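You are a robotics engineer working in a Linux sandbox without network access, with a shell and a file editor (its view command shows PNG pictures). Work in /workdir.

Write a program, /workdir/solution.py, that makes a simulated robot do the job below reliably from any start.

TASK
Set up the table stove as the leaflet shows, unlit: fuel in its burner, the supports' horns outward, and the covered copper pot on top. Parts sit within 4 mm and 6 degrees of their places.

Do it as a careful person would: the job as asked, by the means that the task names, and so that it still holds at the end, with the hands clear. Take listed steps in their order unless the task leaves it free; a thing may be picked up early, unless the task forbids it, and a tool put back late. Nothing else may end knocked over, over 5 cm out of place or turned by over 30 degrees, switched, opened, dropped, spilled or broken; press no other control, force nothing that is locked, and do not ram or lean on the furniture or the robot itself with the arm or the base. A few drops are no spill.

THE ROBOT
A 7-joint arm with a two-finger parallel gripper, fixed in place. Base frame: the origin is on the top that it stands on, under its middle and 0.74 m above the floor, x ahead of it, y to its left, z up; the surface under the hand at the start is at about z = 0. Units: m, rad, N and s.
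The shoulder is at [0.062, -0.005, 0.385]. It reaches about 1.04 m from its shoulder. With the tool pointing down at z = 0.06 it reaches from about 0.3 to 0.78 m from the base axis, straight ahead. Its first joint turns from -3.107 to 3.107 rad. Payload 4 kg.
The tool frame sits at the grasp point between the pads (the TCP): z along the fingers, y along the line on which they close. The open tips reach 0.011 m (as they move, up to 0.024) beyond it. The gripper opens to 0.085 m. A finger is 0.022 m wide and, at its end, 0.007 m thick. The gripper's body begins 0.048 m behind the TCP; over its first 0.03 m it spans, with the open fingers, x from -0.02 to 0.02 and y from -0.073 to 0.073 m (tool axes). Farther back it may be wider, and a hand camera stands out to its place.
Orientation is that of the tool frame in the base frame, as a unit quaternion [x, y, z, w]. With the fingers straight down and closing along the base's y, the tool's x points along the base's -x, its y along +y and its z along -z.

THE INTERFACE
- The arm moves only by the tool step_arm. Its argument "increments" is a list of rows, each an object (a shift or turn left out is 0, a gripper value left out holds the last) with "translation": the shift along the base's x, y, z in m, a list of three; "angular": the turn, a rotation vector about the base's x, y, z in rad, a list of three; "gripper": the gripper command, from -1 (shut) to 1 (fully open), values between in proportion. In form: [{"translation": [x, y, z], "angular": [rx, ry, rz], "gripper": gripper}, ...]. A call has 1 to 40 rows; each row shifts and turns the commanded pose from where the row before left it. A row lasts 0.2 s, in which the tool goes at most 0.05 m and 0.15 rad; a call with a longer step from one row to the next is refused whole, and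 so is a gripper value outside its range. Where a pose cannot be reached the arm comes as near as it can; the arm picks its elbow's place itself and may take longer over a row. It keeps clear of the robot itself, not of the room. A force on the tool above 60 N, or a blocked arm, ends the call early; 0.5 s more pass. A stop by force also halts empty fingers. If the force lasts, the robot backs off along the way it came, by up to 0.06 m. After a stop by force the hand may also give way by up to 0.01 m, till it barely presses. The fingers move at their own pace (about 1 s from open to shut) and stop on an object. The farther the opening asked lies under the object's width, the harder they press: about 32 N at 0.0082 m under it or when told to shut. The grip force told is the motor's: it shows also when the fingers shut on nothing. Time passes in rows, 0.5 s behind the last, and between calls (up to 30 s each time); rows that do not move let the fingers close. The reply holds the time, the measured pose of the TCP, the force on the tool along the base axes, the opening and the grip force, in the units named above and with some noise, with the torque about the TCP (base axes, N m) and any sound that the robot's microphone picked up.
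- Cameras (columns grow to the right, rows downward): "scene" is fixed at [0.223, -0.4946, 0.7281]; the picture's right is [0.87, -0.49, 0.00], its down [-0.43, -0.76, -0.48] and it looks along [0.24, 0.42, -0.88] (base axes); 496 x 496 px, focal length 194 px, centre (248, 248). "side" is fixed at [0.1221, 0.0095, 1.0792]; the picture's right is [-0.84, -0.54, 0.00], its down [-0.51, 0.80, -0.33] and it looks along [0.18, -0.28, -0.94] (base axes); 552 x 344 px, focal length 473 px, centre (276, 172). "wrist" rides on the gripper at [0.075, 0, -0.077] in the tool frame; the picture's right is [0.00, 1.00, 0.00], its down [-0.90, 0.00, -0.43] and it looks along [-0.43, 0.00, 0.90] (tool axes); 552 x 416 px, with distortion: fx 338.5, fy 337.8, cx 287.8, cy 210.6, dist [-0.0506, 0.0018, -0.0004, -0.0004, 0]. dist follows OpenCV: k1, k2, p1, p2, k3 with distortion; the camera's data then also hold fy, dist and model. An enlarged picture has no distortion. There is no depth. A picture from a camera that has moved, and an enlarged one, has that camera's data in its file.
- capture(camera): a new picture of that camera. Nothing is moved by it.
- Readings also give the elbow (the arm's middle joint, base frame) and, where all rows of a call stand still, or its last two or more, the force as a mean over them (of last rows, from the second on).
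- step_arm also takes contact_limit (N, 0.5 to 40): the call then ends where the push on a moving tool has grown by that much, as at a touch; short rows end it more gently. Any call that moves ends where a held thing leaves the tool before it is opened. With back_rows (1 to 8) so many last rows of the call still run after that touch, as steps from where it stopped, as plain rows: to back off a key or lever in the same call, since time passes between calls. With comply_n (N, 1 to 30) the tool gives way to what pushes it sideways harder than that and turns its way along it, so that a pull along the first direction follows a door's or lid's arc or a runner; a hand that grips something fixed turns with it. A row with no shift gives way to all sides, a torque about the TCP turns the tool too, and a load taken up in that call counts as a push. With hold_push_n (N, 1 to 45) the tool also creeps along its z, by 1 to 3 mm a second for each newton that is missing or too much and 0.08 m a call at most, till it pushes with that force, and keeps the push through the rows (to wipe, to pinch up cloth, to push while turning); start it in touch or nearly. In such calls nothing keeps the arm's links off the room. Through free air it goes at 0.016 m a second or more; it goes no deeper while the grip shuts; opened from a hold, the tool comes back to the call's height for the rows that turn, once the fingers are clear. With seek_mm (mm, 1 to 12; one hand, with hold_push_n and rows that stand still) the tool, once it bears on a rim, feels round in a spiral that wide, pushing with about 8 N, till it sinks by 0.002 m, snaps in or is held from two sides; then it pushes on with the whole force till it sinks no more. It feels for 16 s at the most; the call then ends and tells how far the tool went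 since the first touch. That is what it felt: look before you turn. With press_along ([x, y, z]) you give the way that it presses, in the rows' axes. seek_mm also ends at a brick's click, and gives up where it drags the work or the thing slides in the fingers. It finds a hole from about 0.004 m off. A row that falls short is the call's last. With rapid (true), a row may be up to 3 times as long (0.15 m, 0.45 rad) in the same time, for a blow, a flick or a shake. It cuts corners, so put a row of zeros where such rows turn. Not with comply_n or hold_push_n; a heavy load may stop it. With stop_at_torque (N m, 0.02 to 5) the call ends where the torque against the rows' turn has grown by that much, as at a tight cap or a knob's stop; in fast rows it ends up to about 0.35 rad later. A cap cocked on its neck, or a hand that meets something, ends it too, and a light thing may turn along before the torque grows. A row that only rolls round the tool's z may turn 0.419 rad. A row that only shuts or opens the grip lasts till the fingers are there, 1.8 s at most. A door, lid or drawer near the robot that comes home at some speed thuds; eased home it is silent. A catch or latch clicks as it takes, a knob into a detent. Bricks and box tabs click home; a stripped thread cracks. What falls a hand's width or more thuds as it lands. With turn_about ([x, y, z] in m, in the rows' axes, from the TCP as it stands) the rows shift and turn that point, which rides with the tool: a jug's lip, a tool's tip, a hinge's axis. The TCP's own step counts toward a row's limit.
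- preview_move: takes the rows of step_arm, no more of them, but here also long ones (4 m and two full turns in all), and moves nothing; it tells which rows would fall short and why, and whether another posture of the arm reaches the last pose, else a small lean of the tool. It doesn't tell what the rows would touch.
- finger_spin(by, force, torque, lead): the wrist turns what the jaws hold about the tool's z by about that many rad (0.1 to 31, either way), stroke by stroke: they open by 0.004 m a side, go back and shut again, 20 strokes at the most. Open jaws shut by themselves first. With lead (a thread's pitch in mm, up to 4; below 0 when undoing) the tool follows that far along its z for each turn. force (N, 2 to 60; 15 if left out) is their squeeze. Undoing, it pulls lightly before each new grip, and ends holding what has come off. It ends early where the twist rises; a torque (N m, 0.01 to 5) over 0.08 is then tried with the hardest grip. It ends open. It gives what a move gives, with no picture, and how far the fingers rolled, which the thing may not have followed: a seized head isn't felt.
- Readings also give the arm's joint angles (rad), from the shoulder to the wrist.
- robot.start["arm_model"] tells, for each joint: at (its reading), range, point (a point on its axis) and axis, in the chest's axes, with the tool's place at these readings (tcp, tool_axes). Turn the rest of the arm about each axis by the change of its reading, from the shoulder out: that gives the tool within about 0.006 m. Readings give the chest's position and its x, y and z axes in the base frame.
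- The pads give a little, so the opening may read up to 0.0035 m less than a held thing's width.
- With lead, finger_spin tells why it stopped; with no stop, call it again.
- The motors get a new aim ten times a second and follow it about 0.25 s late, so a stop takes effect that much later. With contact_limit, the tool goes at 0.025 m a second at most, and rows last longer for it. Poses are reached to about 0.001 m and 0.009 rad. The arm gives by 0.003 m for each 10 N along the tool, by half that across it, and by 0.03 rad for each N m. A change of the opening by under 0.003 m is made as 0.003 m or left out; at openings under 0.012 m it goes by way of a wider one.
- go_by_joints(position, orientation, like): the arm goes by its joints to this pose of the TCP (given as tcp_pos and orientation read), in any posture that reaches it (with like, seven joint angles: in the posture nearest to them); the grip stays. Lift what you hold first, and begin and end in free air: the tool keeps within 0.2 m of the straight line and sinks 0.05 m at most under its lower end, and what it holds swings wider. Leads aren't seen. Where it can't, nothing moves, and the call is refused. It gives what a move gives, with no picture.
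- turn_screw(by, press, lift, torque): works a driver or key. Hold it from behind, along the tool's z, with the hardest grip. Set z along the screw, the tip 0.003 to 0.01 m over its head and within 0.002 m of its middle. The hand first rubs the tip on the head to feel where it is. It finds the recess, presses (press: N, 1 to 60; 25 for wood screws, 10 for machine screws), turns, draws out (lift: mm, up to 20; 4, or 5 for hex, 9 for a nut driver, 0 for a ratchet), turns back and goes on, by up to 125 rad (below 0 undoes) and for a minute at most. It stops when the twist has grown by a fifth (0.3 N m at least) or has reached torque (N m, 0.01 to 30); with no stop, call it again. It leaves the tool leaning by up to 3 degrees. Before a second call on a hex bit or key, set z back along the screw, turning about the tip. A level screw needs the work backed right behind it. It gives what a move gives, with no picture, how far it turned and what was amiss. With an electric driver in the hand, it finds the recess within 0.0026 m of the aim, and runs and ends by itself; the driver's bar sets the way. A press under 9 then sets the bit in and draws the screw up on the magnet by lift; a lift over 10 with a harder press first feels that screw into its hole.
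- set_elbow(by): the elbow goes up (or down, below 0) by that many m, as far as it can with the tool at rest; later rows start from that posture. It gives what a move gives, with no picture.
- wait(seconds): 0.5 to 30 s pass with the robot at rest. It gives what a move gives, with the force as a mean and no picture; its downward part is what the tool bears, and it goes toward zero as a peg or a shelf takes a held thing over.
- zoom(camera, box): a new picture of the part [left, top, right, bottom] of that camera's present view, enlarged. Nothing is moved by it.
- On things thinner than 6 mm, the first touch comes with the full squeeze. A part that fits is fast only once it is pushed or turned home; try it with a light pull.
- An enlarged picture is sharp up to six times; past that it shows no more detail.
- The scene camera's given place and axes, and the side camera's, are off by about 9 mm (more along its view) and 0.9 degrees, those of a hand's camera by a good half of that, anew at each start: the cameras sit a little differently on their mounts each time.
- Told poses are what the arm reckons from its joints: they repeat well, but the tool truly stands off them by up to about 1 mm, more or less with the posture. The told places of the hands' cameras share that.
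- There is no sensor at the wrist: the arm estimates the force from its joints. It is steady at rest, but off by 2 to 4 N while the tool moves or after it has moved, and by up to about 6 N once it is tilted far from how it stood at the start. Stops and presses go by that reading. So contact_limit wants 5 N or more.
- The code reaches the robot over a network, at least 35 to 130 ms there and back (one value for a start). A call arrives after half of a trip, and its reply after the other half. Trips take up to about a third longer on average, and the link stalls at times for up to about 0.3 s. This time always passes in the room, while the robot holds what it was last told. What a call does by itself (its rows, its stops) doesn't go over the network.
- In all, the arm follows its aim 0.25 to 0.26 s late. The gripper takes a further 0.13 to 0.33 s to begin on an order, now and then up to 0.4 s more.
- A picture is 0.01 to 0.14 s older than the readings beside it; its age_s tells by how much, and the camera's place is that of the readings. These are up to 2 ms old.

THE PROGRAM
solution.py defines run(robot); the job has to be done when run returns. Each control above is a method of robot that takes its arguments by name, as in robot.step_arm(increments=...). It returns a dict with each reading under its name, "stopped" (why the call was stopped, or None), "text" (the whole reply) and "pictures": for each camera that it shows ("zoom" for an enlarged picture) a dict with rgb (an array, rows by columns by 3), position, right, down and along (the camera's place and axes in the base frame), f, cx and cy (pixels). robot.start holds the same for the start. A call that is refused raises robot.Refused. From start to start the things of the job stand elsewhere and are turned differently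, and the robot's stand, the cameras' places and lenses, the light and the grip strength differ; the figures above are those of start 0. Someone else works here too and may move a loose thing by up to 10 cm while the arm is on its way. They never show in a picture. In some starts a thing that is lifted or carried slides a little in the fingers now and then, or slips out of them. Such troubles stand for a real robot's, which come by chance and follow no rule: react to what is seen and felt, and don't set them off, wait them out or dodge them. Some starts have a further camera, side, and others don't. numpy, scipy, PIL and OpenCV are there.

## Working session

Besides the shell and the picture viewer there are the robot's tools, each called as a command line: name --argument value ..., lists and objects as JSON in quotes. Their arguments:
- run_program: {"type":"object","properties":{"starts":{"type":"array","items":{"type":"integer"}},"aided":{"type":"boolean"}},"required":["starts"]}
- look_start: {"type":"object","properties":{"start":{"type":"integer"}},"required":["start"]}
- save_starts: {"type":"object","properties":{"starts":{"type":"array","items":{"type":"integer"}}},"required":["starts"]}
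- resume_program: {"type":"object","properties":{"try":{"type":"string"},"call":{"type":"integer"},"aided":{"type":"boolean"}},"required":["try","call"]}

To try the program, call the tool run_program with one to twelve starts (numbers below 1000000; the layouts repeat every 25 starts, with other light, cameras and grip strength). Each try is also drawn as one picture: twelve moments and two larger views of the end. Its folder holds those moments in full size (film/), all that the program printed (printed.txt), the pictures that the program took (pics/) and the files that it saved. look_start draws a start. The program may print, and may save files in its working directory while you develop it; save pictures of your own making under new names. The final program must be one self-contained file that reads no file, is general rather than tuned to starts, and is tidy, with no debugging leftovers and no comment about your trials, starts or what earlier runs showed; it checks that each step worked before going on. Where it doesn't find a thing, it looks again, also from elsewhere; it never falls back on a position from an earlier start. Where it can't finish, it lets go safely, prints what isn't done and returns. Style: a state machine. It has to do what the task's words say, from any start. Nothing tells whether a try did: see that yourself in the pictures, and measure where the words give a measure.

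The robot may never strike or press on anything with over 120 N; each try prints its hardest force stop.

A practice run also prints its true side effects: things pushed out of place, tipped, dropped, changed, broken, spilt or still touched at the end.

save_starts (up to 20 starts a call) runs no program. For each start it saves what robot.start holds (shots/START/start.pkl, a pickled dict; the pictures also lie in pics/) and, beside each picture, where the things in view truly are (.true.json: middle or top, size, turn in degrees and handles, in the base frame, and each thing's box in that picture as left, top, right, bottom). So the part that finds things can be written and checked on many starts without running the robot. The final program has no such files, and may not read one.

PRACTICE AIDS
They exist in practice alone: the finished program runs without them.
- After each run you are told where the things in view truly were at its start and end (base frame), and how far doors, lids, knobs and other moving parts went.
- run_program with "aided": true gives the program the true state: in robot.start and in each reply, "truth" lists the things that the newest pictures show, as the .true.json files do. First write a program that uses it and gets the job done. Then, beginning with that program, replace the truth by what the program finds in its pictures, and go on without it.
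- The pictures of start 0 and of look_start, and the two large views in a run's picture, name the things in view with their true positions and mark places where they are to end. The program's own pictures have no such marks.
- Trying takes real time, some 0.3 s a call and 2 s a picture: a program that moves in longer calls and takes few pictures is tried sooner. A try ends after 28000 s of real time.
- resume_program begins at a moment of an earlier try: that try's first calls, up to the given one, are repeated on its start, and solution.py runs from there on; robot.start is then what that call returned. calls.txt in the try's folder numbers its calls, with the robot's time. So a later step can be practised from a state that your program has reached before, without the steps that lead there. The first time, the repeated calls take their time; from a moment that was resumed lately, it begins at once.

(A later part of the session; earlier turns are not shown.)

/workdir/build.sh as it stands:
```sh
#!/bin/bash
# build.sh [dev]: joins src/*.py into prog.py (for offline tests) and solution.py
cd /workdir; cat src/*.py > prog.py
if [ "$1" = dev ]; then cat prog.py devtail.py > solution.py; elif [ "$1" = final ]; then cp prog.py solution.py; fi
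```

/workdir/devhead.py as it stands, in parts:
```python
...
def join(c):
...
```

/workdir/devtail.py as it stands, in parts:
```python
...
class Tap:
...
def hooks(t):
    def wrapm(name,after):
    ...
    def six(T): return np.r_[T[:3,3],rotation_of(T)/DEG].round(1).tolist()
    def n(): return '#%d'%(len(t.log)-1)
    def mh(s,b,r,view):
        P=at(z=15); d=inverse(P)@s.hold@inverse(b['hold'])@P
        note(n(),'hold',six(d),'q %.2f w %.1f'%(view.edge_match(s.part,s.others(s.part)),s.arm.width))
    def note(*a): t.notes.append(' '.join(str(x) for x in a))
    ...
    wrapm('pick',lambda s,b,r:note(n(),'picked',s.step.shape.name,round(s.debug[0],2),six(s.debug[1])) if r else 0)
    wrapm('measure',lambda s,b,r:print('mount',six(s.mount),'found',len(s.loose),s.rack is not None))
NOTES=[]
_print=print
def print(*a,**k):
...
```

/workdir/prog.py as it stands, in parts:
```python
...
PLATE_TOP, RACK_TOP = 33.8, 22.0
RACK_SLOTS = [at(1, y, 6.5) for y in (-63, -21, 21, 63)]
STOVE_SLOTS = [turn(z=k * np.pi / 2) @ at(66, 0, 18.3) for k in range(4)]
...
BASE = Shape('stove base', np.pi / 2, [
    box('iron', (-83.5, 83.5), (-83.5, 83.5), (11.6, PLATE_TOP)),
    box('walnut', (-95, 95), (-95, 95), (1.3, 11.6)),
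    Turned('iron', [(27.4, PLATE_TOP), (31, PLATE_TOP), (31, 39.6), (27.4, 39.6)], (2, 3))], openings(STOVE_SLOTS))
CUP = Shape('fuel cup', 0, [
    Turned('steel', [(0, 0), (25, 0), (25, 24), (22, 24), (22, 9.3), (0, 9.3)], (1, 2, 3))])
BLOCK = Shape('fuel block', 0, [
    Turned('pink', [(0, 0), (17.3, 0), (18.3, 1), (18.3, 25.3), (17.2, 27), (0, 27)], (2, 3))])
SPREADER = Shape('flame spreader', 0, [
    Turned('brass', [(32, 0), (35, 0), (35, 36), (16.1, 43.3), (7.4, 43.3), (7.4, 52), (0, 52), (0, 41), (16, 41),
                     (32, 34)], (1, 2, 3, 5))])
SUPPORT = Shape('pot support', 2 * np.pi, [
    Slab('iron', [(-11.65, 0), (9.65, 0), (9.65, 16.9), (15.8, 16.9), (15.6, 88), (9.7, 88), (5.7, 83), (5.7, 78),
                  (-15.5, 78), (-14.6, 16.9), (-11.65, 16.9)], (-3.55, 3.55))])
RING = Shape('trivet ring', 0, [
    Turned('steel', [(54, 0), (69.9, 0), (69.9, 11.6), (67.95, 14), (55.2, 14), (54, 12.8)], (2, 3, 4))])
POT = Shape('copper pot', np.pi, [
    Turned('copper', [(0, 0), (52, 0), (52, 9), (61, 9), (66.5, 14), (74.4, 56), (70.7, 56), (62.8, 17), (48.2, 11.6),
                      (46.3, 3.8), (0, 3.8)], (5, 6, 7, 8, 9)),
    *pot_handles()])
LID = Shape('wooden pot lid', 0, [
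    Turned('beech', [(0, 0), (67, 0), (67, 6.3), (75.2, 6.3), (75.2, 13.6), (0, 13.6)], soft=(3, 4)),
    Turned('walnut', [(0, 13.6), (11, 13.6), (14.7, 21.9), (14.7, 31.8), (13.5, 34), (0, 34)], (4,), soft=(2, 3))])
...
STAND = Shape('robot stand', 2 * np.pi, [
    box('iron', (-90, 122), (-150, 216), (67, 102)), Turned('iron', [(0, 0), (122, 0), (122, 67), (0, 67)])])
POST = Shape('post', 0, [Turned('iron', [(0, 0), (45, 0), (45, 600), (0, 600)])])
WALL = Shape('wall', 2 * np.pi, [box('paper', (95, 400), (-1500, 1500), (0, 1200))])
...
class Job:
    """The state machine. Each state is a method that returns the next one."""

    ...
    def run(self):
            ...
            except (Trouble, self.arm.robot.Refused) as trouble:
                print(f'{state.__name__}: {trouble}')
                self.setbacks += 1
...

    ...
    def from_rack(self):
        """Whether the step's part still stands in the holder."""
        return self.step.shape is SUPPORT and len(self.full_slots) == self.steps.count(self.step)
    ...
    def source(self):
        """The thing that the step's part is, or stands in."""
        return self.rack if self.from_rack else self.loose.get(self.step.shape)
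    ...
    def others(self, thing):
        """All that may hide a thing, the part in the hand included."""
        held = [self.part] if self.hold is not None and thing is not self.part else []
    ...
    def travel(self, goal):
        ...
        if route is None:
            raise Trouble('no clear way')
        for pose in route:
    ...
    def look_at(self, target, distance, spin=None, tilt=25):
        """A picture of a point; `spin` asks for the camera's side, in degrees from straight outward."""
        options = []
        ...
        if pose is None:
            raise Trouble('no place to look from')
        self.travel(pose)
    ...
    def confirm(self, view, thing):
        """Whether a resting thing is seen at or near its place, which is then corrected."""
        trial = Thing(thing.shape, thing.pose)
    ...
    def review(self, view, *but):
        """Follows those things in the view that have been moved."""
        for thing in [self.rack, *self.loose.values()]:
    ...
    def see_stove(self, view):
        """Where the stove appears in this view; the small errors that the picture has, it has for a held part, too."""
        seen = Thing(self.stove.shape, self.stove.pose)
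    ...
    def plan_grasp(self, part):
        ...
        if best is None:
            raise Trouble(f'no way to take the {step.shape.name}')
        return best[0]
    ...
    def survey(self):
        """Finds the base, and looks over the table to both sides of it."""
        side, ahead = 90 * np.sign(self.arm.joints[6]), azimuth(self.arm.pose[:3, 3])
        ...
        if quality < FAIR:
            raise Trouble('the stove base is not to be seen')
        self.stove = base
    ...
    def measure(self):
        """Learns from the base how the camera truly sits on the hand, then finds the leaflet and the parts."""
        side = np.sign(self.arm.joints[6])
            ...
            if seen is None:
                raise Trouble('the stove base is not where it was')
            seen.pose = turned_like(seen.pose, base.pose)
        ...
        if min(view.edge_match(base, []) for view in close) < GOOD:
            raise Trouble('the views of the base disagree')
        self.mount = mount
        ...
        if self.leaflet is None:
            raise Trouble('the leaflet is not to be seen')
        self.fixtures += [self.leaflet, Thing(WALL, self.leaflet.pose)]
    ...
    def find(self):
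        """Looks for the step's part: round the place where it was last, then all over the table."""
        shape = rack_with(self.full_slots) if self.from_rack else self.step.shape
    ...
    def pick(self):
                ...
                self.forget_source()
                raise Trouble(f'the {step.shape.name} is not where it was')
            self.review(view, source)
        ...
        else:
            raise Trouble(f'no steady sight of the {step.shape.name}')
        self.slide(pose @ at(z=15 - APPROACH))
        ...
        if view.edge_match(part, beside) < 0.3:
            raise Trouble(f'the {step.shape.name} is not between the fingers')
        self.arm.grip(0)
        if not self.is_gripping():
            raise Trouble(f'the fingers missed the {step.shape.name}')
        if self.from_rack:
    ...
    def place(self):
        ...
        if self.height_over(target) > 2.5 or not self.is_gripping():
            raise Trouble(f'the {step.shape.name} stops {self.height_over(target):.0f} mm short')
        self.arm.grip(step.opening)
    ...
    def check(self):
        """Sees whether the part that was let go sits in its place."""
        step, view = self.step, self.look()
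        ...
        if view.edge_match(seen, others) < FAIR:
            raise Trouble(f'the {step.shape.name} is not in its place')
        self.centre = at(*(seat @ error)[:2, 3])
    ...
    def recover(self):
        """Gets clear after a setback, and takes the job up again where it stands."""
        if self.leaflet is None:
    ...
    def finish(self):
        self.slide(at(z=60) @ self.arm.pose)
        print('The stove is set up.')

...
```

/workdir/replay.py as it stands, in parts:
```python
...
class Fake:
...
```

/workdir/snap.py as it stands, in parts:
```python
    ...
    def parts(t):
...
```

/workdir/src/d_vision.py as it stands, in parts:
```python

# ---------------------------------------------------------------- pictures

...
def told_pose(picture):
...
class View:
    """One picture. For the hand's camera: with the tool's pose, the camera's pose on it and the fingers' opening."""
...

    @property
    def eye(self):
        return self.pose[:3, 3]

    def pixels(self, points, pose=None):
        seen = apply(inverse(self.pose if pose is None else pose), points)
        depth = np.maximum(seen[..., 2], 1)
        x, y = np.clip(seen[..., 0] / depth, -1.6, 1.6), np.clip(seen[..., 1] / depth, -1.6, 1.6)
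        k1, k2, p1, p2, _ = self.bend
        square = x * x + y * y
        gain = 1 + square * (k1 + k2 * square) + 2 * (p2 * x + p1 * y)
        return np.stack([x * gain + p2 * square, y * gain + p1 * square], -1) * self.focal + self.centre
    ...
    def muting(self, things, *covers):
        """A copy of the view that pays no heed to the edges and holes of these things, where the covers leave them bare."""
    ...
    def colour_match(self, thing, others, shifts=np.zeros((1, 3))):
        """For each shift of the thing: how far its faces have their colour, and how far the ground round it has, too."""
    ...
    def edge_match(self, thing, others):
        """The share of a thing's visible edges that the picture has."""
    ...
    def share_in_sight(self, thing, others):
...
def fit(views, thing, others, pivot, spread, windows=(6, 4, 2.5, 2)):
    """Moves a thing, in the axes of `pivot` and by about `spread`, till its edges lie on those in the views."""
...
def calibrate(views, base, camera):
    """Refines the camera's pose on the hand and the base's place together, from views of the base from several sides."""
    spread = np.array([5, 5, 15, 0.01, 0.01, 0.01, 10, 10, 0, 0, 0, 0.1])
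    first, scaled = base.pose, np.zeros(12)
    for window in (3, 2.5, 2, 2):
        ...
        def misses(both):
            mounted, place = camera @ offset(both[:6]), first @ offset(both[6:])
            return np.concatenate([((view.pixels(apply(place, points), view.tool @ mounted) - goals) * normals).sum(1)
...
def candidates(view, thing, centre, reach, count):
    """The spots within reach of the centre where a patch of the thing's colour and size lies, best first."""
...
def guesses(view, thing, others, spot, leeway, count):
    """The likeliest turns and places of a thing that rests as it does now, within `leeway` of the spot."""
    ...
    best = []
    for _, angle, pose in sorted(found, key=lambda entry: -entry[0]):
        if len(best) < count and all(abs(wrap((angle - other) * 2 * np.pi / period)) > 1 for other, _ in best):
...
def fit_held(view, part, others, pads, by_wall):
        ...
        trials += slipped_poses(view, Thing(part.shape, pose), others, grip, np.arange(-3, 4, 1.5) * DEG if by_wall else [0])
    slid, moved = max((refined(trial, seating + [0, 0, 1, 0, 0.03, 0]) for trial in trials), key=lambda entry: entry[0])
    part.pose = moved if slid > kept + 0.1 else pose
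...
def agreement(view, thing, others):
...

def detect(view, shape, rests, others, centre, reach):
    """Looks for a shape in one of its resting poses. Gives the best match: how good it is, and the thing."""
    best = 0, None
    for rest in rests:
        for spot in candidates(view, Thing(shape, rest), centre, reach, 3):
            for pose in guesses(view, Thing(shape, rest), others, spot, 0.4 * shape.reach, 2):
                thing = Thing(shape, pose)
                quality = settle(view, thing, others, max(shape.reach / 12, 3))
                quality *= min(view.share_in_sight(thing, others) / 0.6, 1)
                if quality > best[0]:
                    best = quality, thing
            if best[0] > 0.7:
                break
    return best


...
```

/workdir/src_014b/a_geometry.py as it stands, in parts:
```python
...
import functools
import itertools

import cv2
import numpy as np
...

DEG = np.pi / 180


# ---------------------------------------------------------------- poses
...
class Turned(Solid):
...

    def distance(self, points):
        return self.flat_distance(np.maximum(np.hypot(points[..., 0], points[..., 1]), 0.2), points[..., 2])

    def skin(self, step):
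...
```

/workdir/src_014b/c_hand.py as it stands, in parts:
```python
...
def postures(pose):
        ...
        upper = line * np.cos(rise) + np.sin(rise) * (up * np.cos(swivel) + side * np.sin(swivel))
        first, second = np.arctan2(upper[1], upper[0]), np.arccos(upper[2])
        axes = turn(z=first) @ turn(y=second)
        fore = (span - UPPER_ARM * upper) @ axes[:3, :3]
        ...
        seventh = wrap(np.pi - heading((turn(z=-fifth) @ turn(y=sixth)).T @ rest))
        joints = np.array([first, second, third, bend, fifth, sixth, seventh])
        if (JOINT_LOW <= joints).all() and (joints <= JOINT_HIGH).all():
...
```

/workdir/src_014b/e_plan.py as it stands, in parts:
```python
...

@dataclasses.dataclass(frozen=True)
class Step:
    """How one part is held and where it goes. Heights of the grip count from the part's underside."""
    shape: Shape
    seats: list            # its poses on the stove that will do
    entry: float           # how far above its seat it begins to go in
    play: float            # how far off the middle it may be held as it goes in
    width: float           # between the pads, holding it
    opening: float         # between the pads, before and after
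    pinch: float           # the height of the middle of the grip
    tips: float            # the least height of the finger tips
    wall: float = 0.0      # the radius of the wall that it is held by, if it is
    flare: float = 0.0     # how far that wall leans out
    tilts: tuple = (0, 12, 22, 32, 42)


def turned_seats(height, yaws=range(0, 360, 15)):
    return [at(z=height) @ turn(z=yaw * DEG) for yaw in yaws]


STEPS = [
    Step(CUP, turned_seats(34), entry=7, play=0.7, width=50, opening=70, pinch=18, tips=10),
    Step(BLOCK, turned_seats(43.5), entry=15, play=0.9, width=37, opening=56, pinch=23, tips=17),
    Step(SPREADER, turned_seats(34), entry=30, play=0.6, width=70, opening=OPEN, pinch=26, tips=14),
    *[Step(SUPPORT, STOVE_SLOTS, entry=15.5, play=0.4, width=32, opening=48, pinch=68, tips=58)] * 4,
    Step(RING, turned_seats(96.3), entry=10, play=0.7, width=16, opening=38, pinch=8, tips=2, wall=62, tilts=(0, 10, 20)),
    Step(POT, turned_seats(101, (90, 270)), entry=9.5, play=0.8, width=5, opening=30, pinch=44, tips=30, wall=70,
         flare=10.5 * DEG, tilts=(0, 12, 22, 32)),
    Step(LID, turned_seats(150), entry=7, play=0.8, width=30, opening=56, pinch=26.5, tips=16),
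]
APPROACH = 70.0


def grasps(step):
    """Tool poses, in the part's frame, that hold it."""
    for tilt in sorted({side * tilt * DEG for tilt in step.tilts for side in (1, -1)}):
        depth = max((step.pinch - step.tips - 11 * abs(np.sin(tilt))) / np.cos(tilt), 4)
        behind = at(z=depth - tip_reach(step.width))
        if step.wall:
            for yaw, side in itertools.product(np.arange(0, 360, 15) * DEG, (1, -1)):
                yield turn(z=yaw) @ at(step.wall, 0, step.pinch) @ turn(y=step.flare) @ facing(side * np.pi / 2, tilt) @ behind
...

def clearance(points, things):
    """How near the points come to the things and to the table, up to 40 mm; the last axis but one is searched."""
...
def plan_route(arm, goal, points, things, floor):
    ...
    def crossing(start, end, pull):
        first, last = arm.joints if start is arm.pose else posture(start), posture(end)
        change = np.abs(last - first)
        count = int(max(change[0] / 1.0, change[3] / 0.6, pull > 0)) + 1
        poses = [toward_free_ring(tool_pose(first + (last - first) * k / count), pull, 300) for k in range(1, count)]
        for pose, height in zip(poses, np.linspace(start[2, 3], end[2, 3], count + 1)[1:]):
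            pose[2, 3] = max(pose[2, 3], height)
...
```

```bash
cd /workdir && python - <<'EOF'
p='src/e_plan.py'; s=open(p).read()
a=s.index('@dataclasses.dataclass'); b=s.index('def clearance(')
s=s[:a]+'''@dataclasses.dataclass(frozen=True)
class Step:
    """How one part is held and where it goes. Heights of the grip count from the part's underside."""
    shape: Shape
    seats: list            # its poses on the stove that will do
    entry: float           # how far above its seat it begins to go in
    caught: float          # how far above its seat it is surely in
    play: float            # how far off the middle it may be held as it goes in
    width: float           # between the pads, holding it
    opening: float         # between the pads, before and after
    pinch: float           # the height of the middle of the grip
    tips: float            # the least height of the finger tips
    wall: float = 0.0      # the radius of the wall that it is held by, if it is
    flare: float = 0.0     # how far that wall leans out
    tilts: tuple = (0, 12, 22, 32, 42)


def turned_seats(height, yaws=range(0, 360, 15)):
    return [at(z=height) @ turn(z=yaw * DEG) for yaw in yaws]


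STEPS = [
    Step(CUP, turned_seats(34), entry=7, caught=3, play=0.7, width=50, opening=70, pinch=18, tips=10),
    Step(BLOCK, turned_seats(43.5), entry=15, caught=7, play=0.9, width=37, opening=56, pinch=23, tips=17),
    Step(SPREADER, turned_seats(34), entry=30, caught=3, play=0.6, width=70, opening=OPEN, pinch=26, tips=14),
    *[Step(SUPPORT, STOVE_SLOTS, entry=15.5, caught=7, play=0.4, width=32, opening=48, pinch=68, tips=58)] * 4,
    Step(RING, turned_seats(96.3), entry=10, caught=3, play=0.7, width=16, opening=38, pinch=8, tips=2,
         wall=62, tilts=(0, 10, 20)),
    Step(POT, turned_seats(101, (90, 270)), entry=9.5, caught=4, play=0.8, width=5, opening=30, pinch=44, tips=30,
         wall=70, flare=10.5 * DEG, tilts=(0, 12, 22, 32)),
    Step(LID, turned_seats(150), entry=7, caught=3, play=0.8, width=30, opening=56, pinch=26.5, tips=16),
]
APPROACH = 70.0
NUDGES = [(0, 0), (0, 0), (0, 2), (0, -2), (1.5, 0), (-1.5, 0), (0, 4), (0, -4)]


# ---------------------------------------------------------------- grasps and ways

def grasps(step, tilts, pinch):
    """Tool poses, in the part's frame, that hold it."""
    for tilt in sorted({side * tilt * DEG for tilt in tilts for side in (1, -1)}):
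        depth = np.clip((step.pinch - step.tips - 11 * abs(np.sin(tilt))) / max(np.cos(tilt), 0.5), 4, 15)
        behind = at(z=depth - tip_reach(step.width))
        if step.wall:
            for yaw, side in itertools.product(np.arange(0, 360, 15) * DEG, (1, -1)):
                yield turn(z=yaw) @ at(step.wall, 0, pinch) @ turn(y=step.flare) @ facing(side * np.pi / 2, tilt) @ behind
        else:
            for yaw in (90, 270) if step.shape is SUPPORT else range(0, 360, 15):
                yield at(z=pinch) @ facing(yaw * DEG, tilt) @ behind


def fallen_grasps(step, part):
    """Grasps for a part that has fallen over, as deep as the ground under it allows."""
    for pinch in (step.pinch, step.shape.middle[2]):
        for grasp in grasps(step, range(0, 181, 15), pinch):
            pose = part.pose @ grasp
            if pose[2, 2] < -0.45 and abs(pose[2, 1]) < (0.4 if step.shape is SUPPORT else 0.1):
                deep = pose @ at(z=6)
                lift = max(part.bottom + 1.5 - apply(deep, hand_points(round(step.width)))[:, 2].min(), 0)
                if lift < 16:
                    yield inverse(part.pose) @ at(z=lift) @ deep


def resting_places(shape, hold, spots):
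    """Poses in which a held part can be left on the table, and what each costs.

    Upright is best; else it should lie across the arm's reach, where the hand can lean along it.
    """
    square = turn(z=-np.arctan2(hold[1, 1], hold[1, 0]))
    for spot, rest, yaw, side in itertools.product(spots, rests(shape, 0), np.arange(0, 360, 30) * DEG, (0, np.pi)):
        pose = turn(z=yaw) @ rest @ turn(z=side) @ square
        pose = at(*(spot - apply(pose, shape.middle))[:2]) @ pose
        yield 6 * between(pose[:3, 2], [0, 0, 1]) + 4 * abs(pose[:2, 2] @ unit(spot - SHOULDER_POINT)[:2]), pose


'''+s[b:]
open(p,'w').write(s)

p='src/a_geometry.py'; s=open(p).read()
s=s.replace('''    def distance(self, points):
        return self.shape.distance(apply(inverse(self.pose), points))
''','''    @property
    def corners(self):
        return apply(self.pose, self.shape.corners)

    @property
    def bottom(self):
        return self.corners[:, 2].min()

    def distance(self, points):
        return self.shape.distance(apply(inverse(self.pose), points))
''')
open(p,'w').write(s)

p='src/d_vision.py'; s=open(p).read()
s=s.replace('''def detect(view, shape, rests, others, centre, reach):
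    """Looks for a shape in one of its resting poses. Gives the best match: how good it is, and the thing."""
    best = 0, None
    for rest in rests:
        for spot in candidates(view, Thing(shape, rest), centre, reach, 3):
            for pose in guesses(view, Thing(shape, rest), others, spot, 0.4 * shape.reach, 2):
                thing = Thing(shape, pose)
                quality = settle(view, thing, others, max(shape.reach / 12, 3))
                quality *= min(view.share_in_sight(thing, others) / 0.6, 1)
                if quality > best[0]:
                    best = quality, thing
            if best[0] > 0.7:
                break
    return best
''','''def detect(view, shape, rest, others, centre, reach):
    """Looks for a shape that rests in this way, at any place and turn. Gives how good the best match is, and the thing."""
    best = 0, None
    for spot in candidates(view, Thing(shape, rest), centre, reach, 3):
        for pose in guesses(view, Thing(shape, rest), others, spot, 0.4 * shape.reach, 2):
            thing = Thing(shape, pose)
            quality = settle(view, thing, others, max(shape.reach / 12, 3))
            quality *= min(view.share_in_sight(thing, others) / 0.6, 1)
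            if quality > best[0]:
                best = quality, thing
        if best[0] > 0.7:
            break
    return best


def locate(views, thing, others):
    """Fits a thing to views from several sides: resting as it is or, where that matches plainly better, leaning."""
    trials = []
    for doubt, spread in ((0, [6, 6, 0, 0, 0, 0.15]), (0.1, [8, 8, 10, 0.25, 0.25, 0.15])):
        trial = fit(views, Thing(thing.shape, thing.pose), others, at(*thing.middle), spread, (9, 6, 4, 2.5, 2))
        trials.append((min(agreement(view, trial, others) for view in views) - doubt, trial))
    return max(trials, key=first)
''')
s=s.replace("key=lambda entry: entry[0]","key=first").replace("sorted(found, key=lambda entry: -entry[0])","sorted(found, key=first, reverse=True)")
s=s.replace("    first, scaled = base.pose, np.zeros(12)","    begun, scaled = base.pose, np.zeros(12)").replace("first @ offset(","begun @ offset(")
open(p,'w').write(s)

p='src/a_geometry.py'; s=open(p).read()
s=s.replace("import itertools\n","import itertools\nimport operator\n").replace("DEG = np.pi / 180\n","DEG = np.pi / 180\nfirst = operator.itemgetter(0)\n")
open(p,'w').write(s)
p='src/e_plan.py'; s=open(p).read()
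s=s.replace("key=lambda entry: entry[0]","key=first")
s=s.replace("""        first, last = arm.joints if start is arm.pose else posture(start), posture(end)
        change = np.abs(last - first)
        count = int(max(change[0] / 1.0, change[3] / 0.6, pull > 0)) + 1
        poses = [toward_free_ring(tool_pose(first + (last - first) * k / count), pull, 300) for k in range(1, count)]
""","""        joints = arm.joints if start is arm.pose else posture(start)
        change = posture(end) - joints
        count = int(max(abs(change[0]) / 1.0, abs(change[3]) / 0.6, pull > 0)) + 1
        poses = [toward_free_ring(tool_pose(joints + change * k / count), pull, 300) for k in range(1, count)]
""")
open(p,'w').write(s)
p='src/c_hand.py'; s=open(p).read()
s=s.replace("first, second = np.arctan2(upper[1], upper[0]), np.arccos(upper[2])","pan, second = np.arctan2(upper[1], upper[0]), np.arccos(upper[2])").replace("turn(z=first) @","turn(z=pan) @").replace("np.array([first, second,","np.array([pan, second,")
open(p,'w').write(s)
EOF
cat > src/f_job.py <<'EOF'


# ---------------------------------------------------------------- the job

GOOD, FAIR, POOR = 0.55, 0.35, 0.25
PATIENCE = 10
UPRIGHT = np.eye(4)


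class Job:
    """The state machine. Each state is a method that returns the next one."""

    def __init__(self, robot):
        self.arm = Arm(robot)
        self.camera = inverse(self.arm.pose) @ told_pose(robot.start['pictures']['wrist'])
        self.fixed_cameras = [name for name in robot.start['pictures'] if name != 'wrist']
        self.ahead = azimuth(self.arm.pose[:3, 3])
        self.table, self.views = None, []
        self.fixtures = [Thing(STAND, UPRIGHT), Thing(POST, at(-48, 172))]
        self.stove = self.rack = self.leaflet = None
        self.loose, self.bare_spots = {}, []
        self.full_slots, self.taken_seats = list(RACK_SLOTS), []
        self.steps = list(STEPS)
        self.centre = np.eye(4)
        self.part = self.hold = self.last_seen = None
        self.setbacks = self.misses = 0

    def run(self):
        state = self.survey
        while state:
            try:
                state = state()
            except (Trouble, ValueError, self.arm.robot.Refused) as trouble:
                print(f'{state.__name__}: {trouble}')
                self.setbacks += 1
                state = self.recover if self.setbacks < PATIENCE else self.give_up if self.setbacks < PATIENCE + 3 else None
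        print('Not done: ' + ', '.join(step.shape.name for step in self.steps) if self.steps else 'The stove is set up.')

    # ------------------------------------------------------------ what is known of the room

    @property
    def step(self):
        return self.steps[0]

    @property
    def from_rack(self):
        """Whether the step's part still stands in the holder."""
        return self.step.shape is SUPPORT and len(self.full_slots) == self.steps.count(self.step)

    @property
    def source(self):
        """The thing that the step's part is, or stands in."""
        return self.rack if self.from_rack else self.loose.get(self.step.shape)

    @source.setter
    def source(self, thing):
        if self.from_rack:
            self.rack = thing
        else:
            self.loose[self.step.shape] = thing

    def movables(self, *but):
        return [thing for thing in (self.rack, *self.loose.values()) if thing and thing not in but]

    def things(self, *but):
        return [thing for thing in (*self.fixtures, self.stove) if thing and thing not in but] + self.movables(*but)

    def others(self, thing):
        """All that may hide a thing, the part in the hand included."""
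        held = [self.part] if self.hold is not None and thing is not self.part else []
        return self.things(thing) + held

    def seats(self):
        """The part's poses on the stove that will do and are still free."""
        return [seat for seat in self.step.seats if all(length((seat - other)[:3, 3]) > 20 for other in self.taken_seats)]

    def seat_of(self, part):
        """The seat in which the part sits, if there is one."""
        pose, turning = inverse(self.stove.pose) @ part.pose, 5 if part.shape.period else 9
        return next((seat for seat in self.seats()
                     if alike(pose, seat, 3.5, turning * DEG) and pose[2, 2] > np.cos(5 * DEG)), None)

    def tool_points(self):
        points = hand_points(round(self.arm.width))
        if self.hold is None:
            return points
        return np.vstack([points, apply(self.hold, self.part.shape.corners[::3])])

    def is_gripping(self):
        return self.arm.squeeze > 5 and abs(self.arm.width - self.step.width) < min(3.5, self.step.width / 2)

    def height_over(self, target):
        return (self.arm.pose @ self.hold - target)[2, 3]

    # ------------------------------------------------------------ moving

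    def travel(self, goal):
        floor = 110 if self.hold is None else 72
        route = plan_route(self.arm, goal, self.tool_points(), self.things(), floor)
        if route is None:
            raise Trouble('no clear way')
        for pose in route:
            self.arm.swing(pose)
            self.mind_grip()

    def slide(self, goal, pace=15.0):
        self.arm.slide(goal, pace)
        if self.arm.stopped:
            raise Trouble(self.arm.stopped)
        self.mind_grip()

    def mind_grip(self):
        if self.hold is not None and not self.is_gripping():
            raise Trouble(f'the {self.step.shape.name} has slipped')

    def lower(self, depth, push):
        self.arm.slide(at(z=-depth) @ self.arm.pose, pace=3, contact_limit=push)

    def let_go(self):
        self.last_seen, self.hold = apply(self.arm.pose @ self.hold, self.part.shape.middle), None
        self.arm.grip(self.step.opening)
        self.slide(self.arm.pose @ at(z=-APPROACH))

    def put_down(self):
        """Leaves the held part on a bare spot of the table."""
        rest, _ = self.plan_rest(self.hold, self.arm.joints, self.things(), 8)
        if rest is None:
            raise Trouble(f'no place to put the {self.step.shape.name} down')
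        self.travel(at(z=45) @ rest @ inverse(self.hold))
        self.lower(52, 8)
        self.source = Thing(self.step.shape, rest)
        self.let_go()

    # ------------------------------------------------------------ looking

    def look(self):
        view = View(self.arm.picture('wrist'), self.table, self.arm.pose, self.camera, self.arm.width)
        if self.table is None:
            self.table = view.table
        self.views = self.views[-11:] + [view]
        if self.hold is not None:
            self.part.pose = self.arm.pose @ self.hold
        return view

    def look_at(self, target, distance, spin=None, tilt=25):
        """A picture of a point; `spin` asks for the camera's side, in degrees from straight outward."""
        options = []
        for own_spin, own_tilt in itertools.product(range(-150, 151, 30), (0, 12, 25, 38, 50)):
            turned = facing(azimuth(target) + own_spin * DEG, own_tilt * DEG)
            camera = turned @ self.camera
            pose = at(*(target - distance * (camera[:3, 2] - 0.08 * camera[:3, 1]) - camera[:3, 3])) @ turned
            joints = posture(pose)
            if joints is not None:
                cost = 0.5 * np.abs(joints - self.arm.joints).max() if spin is None else abs(own_spin - spin) / 30
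                options.append((cost + abs(own_tilt - tilt) / 12 + 2 * abs(joints[2]), pose))
        pose, _ = cheapest(options, lambda pose: tightness(clearance(apply(pose, self.tool_points()), self.things()), 30), 4)
        if pose is None:
            raise Trouble('no place to look from')
        self.travel(pose)
        return self.look()

    def best_detection(self, views, shape, rest, centre, reach, but=None):
        best, others = (GOOD, None), self.others(but)
        for view in views:
            quality, thing = detect(view, shape, rest, others, centre, reach)
            if quality > best[0]:
                best = quality, thing
                if quality > 0.7 and view.share_in_sight(thing, others) > 0.95:
                    break
        return best[1]

    def confirm(self, view, thing):
        """Whether a resting thing is seen at or near its place, which is then corrected."""
        trial = Thing(thing.shape, thing.pose)
        if settle(view, trial, self.others(thing), 6) < GOOD:
            trial = self.best_detection([view], thing.shape, thing.pose, thing.middle, 140, thing)
        if trial:
            thing.pose = trial.pose
        return trial is not None

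    def review(self, view, *but):
        """Follows those things in the view that have been moved."""
        for thing in self.movables(*but):
            if view.share_in_sight(thing, self.others(thing)) > 0.6:
                self.confirm(view, thing)

    def sightings(self, view, centre, reach):
        """What may be the step's source in this view, the likeliest first: on the table, on the stove or in a slot."""
        shape, things, nooks = self.step.shape, self.things(), []
        if self.from_rack:
            shape, poses = rack_with(self.full_slots), [UPRIGHT]
        else:
            poses = rests(shape, 0) + rests(shape, PLATE_TOP)
            nooks = [self.stove.pose @ seat for seat in self.seats()[:4 if shape.period else 1]]
            if shape is SUPPORT and self.rack:
                nooks += [self.rack.pose @ slot for slot in RACK_SLOTS if all(slot is not full for full in self.full_slots)]
        found = [detect(view, shape, pose, things, centre, reach) for pose in poses]
        found += [(settle(view, thing, things, 4), thing) for thing in (Thing(shape, nook) for nook in nooks)]
        return [thing for quality, thing in sorted(found, key=first, reverse=True) if quality > POOR]

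    def measure_hold(self, view):
        """Fits the part in the hand, where it may have slid or swung between the pads. Tells how well it matches."""
        pads = self.arm.pose @ at(z=tip_reach(self.arm.width) - 10)
        behind = [thing for thing in (self.stove, self.rack) if thing]
        match = fit_held(view.muting(behind, self.part), self.part, self.others(self.part), pads, self.step.wall)
        self.hold = inverse(self.arm.pose) @ self.part.pose
        return match

    def see_stove(self, view):
        """Where the stove appears in this view; the small errors that the picture has, it has for a held part, too."""
        seen, others = Thing(self.stove.shape, self.stove.pose), self.others(self.stove)
        fit([view], seen, others, seen.pose @ at(z=PLATE_TOP), [2, 2, 1, 0.004, 0.004, 0.01])
        if view.edge_match(seen, others) < FAIR:
            self.confirm(self.look_at(self.stove.middle, 420), self.stove)
            self.stove.pose = turned_like(self.stove.pose, seen.pose)
            raise Trouble('the stove is not where it was')
        return seen.pose

    # ------------------------------------------------------------ planning

    def plan_grasp(self, part):
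        """The best grasp with which the part can be set in its place, or else be put down in a better way."""
        step, things, others = self.step, self.things(), self.things(self.source)
        options = []
        for grasp in grasps(step, step.tilts, step.pinch) if part.pose[2, 2] > 0.85 else fallen_grasps(step, part):
            pose = part.pose @ grasp
            joints = posture(pose)
            if joints is not None:
                options.append((awkwardness(pose, joints, self.arm.joints), (grasp, joints)))

        def rate(plan_next, option):
            grasp, joints = option
            pose = part.pose @ grasp
            way = along_way(hand_points(round(step.opening)), pose @ at(z=-APPROACH), pose)
            if posture(pose @ at(z=-APPROACH)) is None or posture(at(z=60) @ pose) is None or clearance(way, things).min() < 1.5:
                return np.inf
            return tightness(clearance(way, others).min(), 1.5) + plan_next(inverse(grasp), joints, others, 2)[1]

        for plan_next in (self.plan_place, self.plan_rest):
            best, _ = cheapest(options, functools.partial(rate, plan_next), 14)
            if best:
                return best[0]
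        return None

    def plan_release(self, places, rise, hold, joints_before, things, enough):
        """The best of several places, each given with its cost, for a part that comes down from `rise` above it."""
        options, least = [], 1 if self.hold is None else -1
        for cost, place in places:
            pose = place @ inverse(hold)
            joints = posture(pose) if pose[2, 2] < -0.3 else None
            if joints is not None:
                options.append((cost + awkwardness(pose, joints, joints_before), place))

        def rate(place):
            pose = place @ inverse(hold)
            above, behind = at(z=rise) @ pose, pose @ at(z=-APPROACH)
            if posture(above) is None or posture(behind) is None:
                return np.inf
            ways = [along_way(hand_points(round(self.step.width)), above, pose),
                    along_way(hand_points(round(self.step.opening)), behind, pose)]
            return tightness(clearance(np.vstack(ways), things).min(), least)

        return cheapest(options, rate, enough)

    def plan_place(self, hold, joints_before, things, enough):
        places = [(0, self.stove.pose @ seat) for seat in self.seats()]
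        return self.plan_release(places, self.step.entry + 30, hold, joints_before, things, enough)

    def plan_rest(self, hold, joints_before, things, enough):
        shape = self.step.shape
        spots = [spot for spot in self.bare_spots[-4:]
                 if all(thing.distance(spot + circle(shape.reach, 12, 10)[:, :3]).min() > 8 for thing in things)]
        return self.plan_release(resting_places(shape, hold, spots), 45, hold, joints_before, things, enough)

    # ------------------------------------------------------------ states

    def survey(self):
        """Finds the base, and looks over the table to both sides of it."""
        side, ahead = 90 * np.sign(self.arm.joints[6]), self.ahead + (0, -0.6, 0.6)[self.setbacks % 3]
        self.stove = None
        views = [self.look_at(around_arm(450, ahead), 600, side)]
        views += [View(self.arm.picture(name)) for name in self.fixed_cameras]
        quality, base = max((detect(view, BASE, UPRIGHT, self.things(), around_arm(400, ahead), 600) for view in views), key=first)
        if quality < FAIR:
            raise Trouble('the stove base is not to be seen')
        self.stove = base
        angles = azimuth(base.middle) + np.array([-0.6, 0, 0.6])
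        for angle in angles if angles[1] > ahead else angles[::-1]:
            self.look_at(around_arm(450, angle), 600, side)
        return self.measure

    def measure(self):
        """Learns from the base how the camera truly sits on the hand, then finds the leaflet and the parts."""
        side = np.sign(self.arm.joints[6])
        base, close = self.stove, []
        for spin, tilt in ((90, 25), (30, 0), (-30, 25), (-120, 0)):
            view = self.look_at(base.middle, 270, side * spin, tilt)
            _, seen = detect(view, BASE, UPRIGHT, [], base.middle, 130)
            if seen is None:
                raise Trouble('the stove base is not where it was')
            seen.pose = turned_like(seen.pose, base.pose)
            trials = [fit([view], Thing(BASE, at(*(lift * unit(view.eye - seen.middle))) @ seen.pose), [], at(*seen.middle),
                          [8, 8, 8, 0.01, 0.01, 0.04], (12, 8, 5, 3, 2)) for lift in (-16, 0, 16)]
            best = max(trials, key=lambda trial: view.edge_match(trial, []))
            if not close:
                base.pose = seen.pose
            view.pose = base.pose @ inverse(best.pose) @ view.pose
            close.append(view)
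        camera = calibrate(close, base, self.camera)
        if min(view.edge_match(base, []) for view in close) < GOOD:
            raise Trouble('the views of the base disagree')
        self.camera = camera
        for view in self.views:
            view.pose = view.tool @ camera
        self.leaflet = detect_leaflet(self.views, base)
        if self.leaflet is None:
            raise Trouble('the leaflet is not to be seen')
        self.fixtures += [self.leaflet, Thing(WALL, self.leaflet.pose)]
        base.pose = turned_like(base.pose, self.leaflet.pose)
        for shape in (POT, LID, RING, SPREADER, CUP, BLOCK):
            self.loose[shape] = self.best_detection(self.views, shape, UPRIGHT, base.middle, 620)
        self.rack = self.best_detection(self.views, rack_with(self.full_slots), UPRIGHT, base.middle, 450)
        return self.choose

    def choose(self):
        if not self.steps:
            return self.finish
        return self.pick if self.source else self.find

    def find(self):
        """Looks for the step's part: round the place where it was last, then all over the table."""
        spins = np.roll([90, 0, -90, 60, -30], -self.setbacks) * np.sign(self.arm.joints[6])
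        lookouts = [] if self.last_seen is None else [(self.last_seen * [1, 1, 0], 380, spin) for spin in spins[:2]]
        lookouts += [(around_arm(420, azimuth(self.stove.middle) + angle), 520, spins[0]) for angle in (0, 0.55, 1, -0.55, -1)]
        self.arm.grip(OPEN)
        for target, distance, spin in lookouts:
            view = self.look_at(target, distance, spin)
            self.review(view)
            views = [view.muting([self.stove, *self.movables()])]
            seen = self.sightings(views[0], target, distance)
            if not seen:
                continue
            closer = self.look_at(seen[0].middle, 280, spin - np.copysign(90, spin), 0)
            views.append(closer.muting([self.stove, *self.movables()]))
            found = [locate(views, thing, self.things()) for thing in seen]
            quality, thing = max(found, key=lambda entry: entry[0] * (1 + 0.2 * entry[1].pose[2, 2]))
            self.debug = found
            if quality > FAIR and not self.from_rack and self.seat_of(thing) is not None:
                self.part = thing
                return self.tick_off
            if quality > FAIR:
                self.source = thing
                return self.pick
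        raise Trouble(f'the {self.step.shape.name} is not to be seen')

    def pick(self):
        """Brings the open fingers round the part, following it by sight, then grips and lifts it."""
        step, source, from_rack = self.step, self.source, self.from_rack
        slot = min(self.full_slots, key=lambda slot: length((source.pose @ slot)[:2, 3])) if from_rack else UPRIGHT
        other_slots = [other for other in self.full_slots if other is not slot]
        self.arm.grip(step.opening)
        for _ in range(4):
            part, self.last_seen = Thing(step.shape, source.pose @ slot), source.middle
            grasp = self.plan_grasp(part)
            if grasp is None:
                self.source = None
                raise Trouble(f'no way to take the {step.shape.name}')
            planned = part.pose @ grasp
            self.travel(planned @ at(z=-APPROACH))
            view = self.look()
            if not self.confirm(view, source):
                self.source = None
                raise Trouble(f'the {step.shape.name} is not where it was')
            self.review(view, source)
            part.pose = source.pose @ slot
            beside = [Thing(rack_with(other_slots), source.pose)] if from_rack else self.things(source)
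            if step.shape is SUPPORT and part.pose[2, 2] > 0.85:
                fit([view], part, beside, part.pose, [1, 1, 0, 0.015, 0.005, 0.015], (4, 3, 2))
            pose = part.pose @ grasp
            way = along_way(hand_points(round(step.opening)), pose @ at(z=-APPROACH), pose)
            if alike(pose, planned, 12, 9 * DEG) and clearance(way, self.things()).min() > 0.5:
                break
        else:
            raise Trouble(f'no steady sight of the {step.shape.name}')
        self.slide(pose @ at(z=15 - APPROACH))
        self.arm.slide(pose, pace=5, contact_limit=10)
        if not alike(self.arm.pose, pose, 4, 3 * DEG):
            raise Trouble(f'the fingers do not get round the {step.shape.name}')
        view = self.look()
        fit([view], part, beside, at(*part.middle), [1, 1, 0, 0, 0, 0.005])
        self.debug = view.edge_match(part, beside), inverse(pose) @ part.pose @ grasp
        if view.edge_match(part, beside) < POOR:
            raise Trouble(f'the {step.shape.name} is not between the fingers')
        self.arm.grip(0)
        if not self.is_gripping():
            raise Trouble(f'the fingers missed the {step.shape.name}')
        if from_rack:
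            self.full_slots, self.rack.shape = other_slots, rack_with(other_slots)
        else:
            self.source = None
        if part.bottom < 3:
            self.bare_spots.append(part.middle * [1, 1, 0])
        x, _, z = (inverse(self.arm.pose) @ part.pose @ grasp)[:3, 3]
        self.part, self.hold = part, at(x, 0, z) @ inverse(grasp)
        self.slide(at(z=35) @ self.arm.pose, pace=10)
        self.measure_hold(self.look())
        return self.place

    def place(self):
        """Carries the part over its seat, lines it up by sight and lowers it by touch."""
        step = self.step
        seat, _ = self.plan_place(self.hold, self.arm.joints, self.things(), 5)
        if seat is None:
            return self.regrasp
        seat = self.centre @ inverse(self.stove.pose) @ seat
        self.travel(at(z=step.entry + 28) @ self.stove.pose @ seat @ inverse(self.hold))
        for height in (12, 7):
            view, hold = self.look(), self.hold
            if self.measure_hold(view) < POOR:
                return self.regrasp
            if not alike(hold, self.hold, 4, 4 * DEG):
                raise Trouble(f'the {step.shape.name} has shifted in the fingers')
            target = self.see_stove(view) @ seat @ at(*NUDGES[self.misses % len(NUDGES)])
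            self.slide(at(z=step.entry + height) @ target @ inverse(self.hold), pace=8)
        for height in (4, 3, 2, 2):
            self.slide(at(z=step.entry + height) @ target @ inverse(self.hold), pace=8)
            if length((self.arm.pose @ self.hold - target)[:2, 3]) < step.play:
                break
        for push in (9, 14):
            aim = min(self.height_over(target), 0) - 4
            self.lower(self.height_over(target) - aim, push)
            self.mind_grip()
            if aim + 1.5 < self.height_over(target) < 2:
                break
        if self.height_over(target) > step.caught:
            self.misses += 1
            raise Trouble(f'the {step.shape.name} stops {self.height_over(target):.0f} mm short')
        self.part.pose = self.stove.pose @ seat
        self.let_go()
        return self.check

    def regrasp(self):
        self.put_down()
        raise Trouble(f'the {self.step.shape.name} has to be taken anew')

    def check(self):
        """Sees whether the part that was let go sits in its place."""
        step, view = self.step, self.look()
        seat = inverse(self.stove.pose) @ self.part.pose
        both = Thing(self.stove.shape.plus(step.shape, seat), self.stove.pose)
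        fit([view], both, self.things(self.stove), both.pose @ at(z=PLATE_TOP), [2, 2, 1, 0.004, 0.004, 0.01])
        seen, others = Thing(step.shape, both.pose @ seat), [Thing(self.stove.shape, both.pose), *self.things(self.stove)]
        fit([view], seen, others, seen.pose, [2, 2, 0.5, 0.02, 0.02, 0.03])
        self.part.pose = self.stove.pose @ inverse(both.pose) @ seen.pose
        self.debug = inverse(both.pose @ seat) @ seen.pose, view.edge_match(seen, others), view.colour_match(seen, others)[0]
        if view.edge_match(seen, others) < FAIR or self.seat_of(self.part) is None:
            raise Trouble(f'the {step.shape.name} is not in its place')
        return self.tick_off

    def tick_off(self):
        """Counts the part to the stove. Pot and lid will follow the middle of the part under them."""
        shape, seat = self.step.shape, self.seat_of(self.part)
        shift = at(*(inverse(self.stove.pose) @ self.part.pose - seat)[:2, 3])
        self.stove.shape = self.stove.shape.plus(shape, shift @ seat)
        self.centre = shift if shape in (RING, POT) else np.eye(4)
        if shape is SUPPORT:
            self.taken_seats.append(seat)
        print(f'{shape.name}: in place')
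        self.steps.pop(0)
        self.last_seen, self.setbacks, self.misses = None, 0, 0
        return self.choose

    def recover(self):
        """Gets clear after a setback, and takes the job up again where it stands."""
        if self.leaflet is None:
            return self.survey
        if self.hold is not None and self.is_gripping():
            self.slide(at(z=25) @ self.arm.pose)
            return self.place
        self.back_off()
        return self.choose

    def back_off(self):
        if self.hold is not None:
            self.last_seen, self.hold = apply(self.arm.pose @ self.hold, self.part.shape.middle), None
        if self.steps:
            self.arm.grip(self.step.opening)
        if clearance(apply(self.arm.pose, self.tool_points()), self.things()) < 35:
            self.slide(self.arm.pose @ at(z=-50))

    def give_up(self):
        """Sets down what the hand holds: on a bare spot or, failing that, where it is."""
        if self.hold is not None and self.is_gripping() and self.setbacks == PATIENCE:
            self.slide(at(z=25) @ self.arm.pose)
            self.put_down()
        elif self.hold is not None and self.is_gripping():
            self.lower(Thing(self.part.shape, self.arm.pose @ self.hold).bottom + 5, 8)
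            self.let_go()
        self.back_off()

    def finish(self):
        self.slide(at(z=60) @ self.arm.pose)


def run(robot):
    Job(robot).run()
EOF
python - <<'EOF'
p='/workdir/src/f_job.py'; s=open(p).read()
s=s.replace('''        return [seat for seat in self.step.seats if all(length((seat - other)[:3, 3]) > 20 for other in self.taken_seats)]
''','''        return [seat for seat in self.step.seats if all(seat is not taken for taken in self.taken_seats)]
''').replace('''        if shape is SUPPORT:
            self.taken_seats.append(seat)
''','''        self.taken_seats.append(seat)
''')
open(p,'w').write(s)
EOF
```

```text
(no output)
```

```bash
cd /workdir && python - <<'EOF'
s=open('devtail.py').read()
s=s.replace("print('mount',six(s.mount),'found',len(s.loose),s.rack is not None))","print('camera',six(inverse(b['camera'])@s.camera),'found',len(s.movables())))")
s=s.replace("'q %.2f w %.1f'%(view.edge_match(s.part,s.others(s.part)),s.arm.width))","'q %.2f w %.1f kept %.2f slid %.2f'%(r,s.arm.width,*fit_held.log[:2]))")
s=s.replace("NOTES=[]\n","""    wrapm('find',lambda s,b,r:print(n(),'found',[(round(q,2),np.round(x.middle).tolist(),round(x.pose[2,2],2)) for q,x in sorted(s.debug,key=first)[::-1][:3]],r.__name__) if r else 0)
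    rng=np.random.default_rng(int(t.start['pictures']['wrist']['rgb'].sum()))
    todo={k for k,p in DROPS.items() if rng.random()<p}
    travel=Job.travel
    def dropping(s,goal):
        k=10-len(s.steps)
        if s.hold is None or k not in todo: return travel(s,goal)
        todo.discard(k); f=rng.uniform(0.05,1)
        route=[s.arm.pose]+plan_route(s.arm,goal,s.tool_points(),s.things(),72)
        d=np.r_[0,np.cumsum([length((a-b)[:3,3]) for a,b in zip(route,route[1:])])]; j=np.searchsorted(d,f*d[-1]); u=(f*d[-1]-d[j-1])/(d[j]-d[j-1])
        for p in route[1:j]: s.arm.swing(p)
        a,b=(s.arm.joints if j==1 else posture(route[j-1])),posture(route[j]); s.arm.swing(tool_pose(a+u*(b-a)))
        print(n(),'PRACTICE DROP',s.step.shape.name,six(inverse(s.stove.pose)@s.arm.pose@s.hold)[:3])
        s.arm.grip(min(s.step.width+14,OPEN)); s.mind_grip()
    Job.travel=dropping
DROPS={}
NOTES=[]
""")
open('devtail.py','w').write(s)
EOF
./build.sh dev && cat > t.py <<'EOF'
import pickle,sys,replay,time
import solution as M
log=pickle.load(open('runs/'+sys.argv[1]+'/log.pkl','rb')); F=replay.Fake(log,False)
import os; os.chdir('/tmp')
try: M.run(F)
except replay.Diverged as e: print('div',e)
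print(open('notes.txt').read()[-2500:])
EOF
time python t.py 014_start108
```

```text
camera [0.8, 0.3, 3.8, 0.0, -0.1, 0.3] found 7
place: stopped in row 14: the force on the tool changed by as much as was asked; the commanded pose now lies on the row's line, as far along as the tool got
recover: the flame spreader has slipped
calls 85 t 118.8 wall 22
div 85 capture step_arm
camera [0.8, 0.3, 3.8, 0.0, -0.1, 0.3] found 7
#29 hold [0.1, -0.3, -0.2, -0.1, -0.0, -0.0] q 0.77 w 49.7 kept 0.77 slid 0.77
#29 picked fuel cup 0.81 [0.1, -0.0, 0.0, 0.0, 0.0, -0.0]
#32 hold [0.2, 0.0, -0.2, 0.1, -0.0, 0.0] q 0.80 w 49.7 kept 0.76 slid 0.80
   stove [0.6, -0.5, 0.3, 0.1, 0.0, 0.1] q 0.93
#34 hold [0.1, -0.0, -0.1, 0.1, -0.0, 0.0] q 0.81 w 49.7 kept 0.79 slid 0.81
   stove [0.5, -0.6, 0.4, 0.1, 0.0, -0.0] q 0.93
#37 at [-0.1, -0.1, 9.9, -1.0, 0.1, -14.5]
#38 at [1.1, 0.1, 0.2, -0.9, -0.1, -14.5]
#41 check [1.2, 0.0, 0.3, 0.2, 0.0, -0.0] [0.93 0.98]
fuel cup: in place
#51 hold [0.8, -0.3, -1.2, -0.1, 0.1, -0.0] q 0.92 w 36.8 kept 0.81 slid 0.92
#51 picked fuel block 0.87 [-0.3, 0.1, -0.1, 0.0, 0.0, -0.0]
#54 hold [0.1, 0.0, -0.1, 0.1, -0.0, 0.0] q 0.85 w 36.8 kept 0.85 slid 0.83
   stove [0.5, -0.3, 0.3, 0.1, -0.0, -0.0] q 0.94
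#56 hold [0.0, 0.0, -0.0, 0.1, 0.0, 0.0] q 0.86 w 36.8 kept 0.86 slid 0.86
   stove [0.4, -0.1, 0.2, 0.1, -0.0, -0.1] q 0.93
#59 at [0.3, 0.4, 19.3, -0.2, 0.5, 0.4]
#60 at [0.5, 0.8, 0.2, 0.1, 0.6, 0.5]
#63 check [0.3, 0.6, -0.0, 0.2, 0.2, 0.0] [0.88 0.96]
fuel block: in place
#73 hold [0.1, -0.3, -0.2, -0.1, -0.0, 0.0] q 0.74 w 69.9 kept 0.72 slid 0.74
#73 picked flame spreader 0.74 [-0.1, -0.1, 0.0, 0.0, 0.0, -0.0]
#77 hold [0.1, 0.1, -0.1, -0.2, -0.0, 0.0] q 0.70 w 69.9 kept 0.68 slid 0.70
   stove [0.2, -0.4, 0.4, -0.1, 0.0, -0.0] q 0.86
#79 hold [0.1, 0.0, -0.1, -0.1, -0.0, 0.0] q 0.71 w 69.9 kept 0.69 slid 0.71
   stove [0.0, -0.3, 0.4, -0.0, 0.1, -0.1] q 0.89
#82 touch [-1.1, -0.8, 0.4]
place: stopped in row 14: the force on the tool changed by as much as was asked; the commanded pose now lies on the row's line, as far along as the tool got
recover: the flame spreader has slipped
real	0m22.789s
user	0m22.239s
sys	0m0.406s
```

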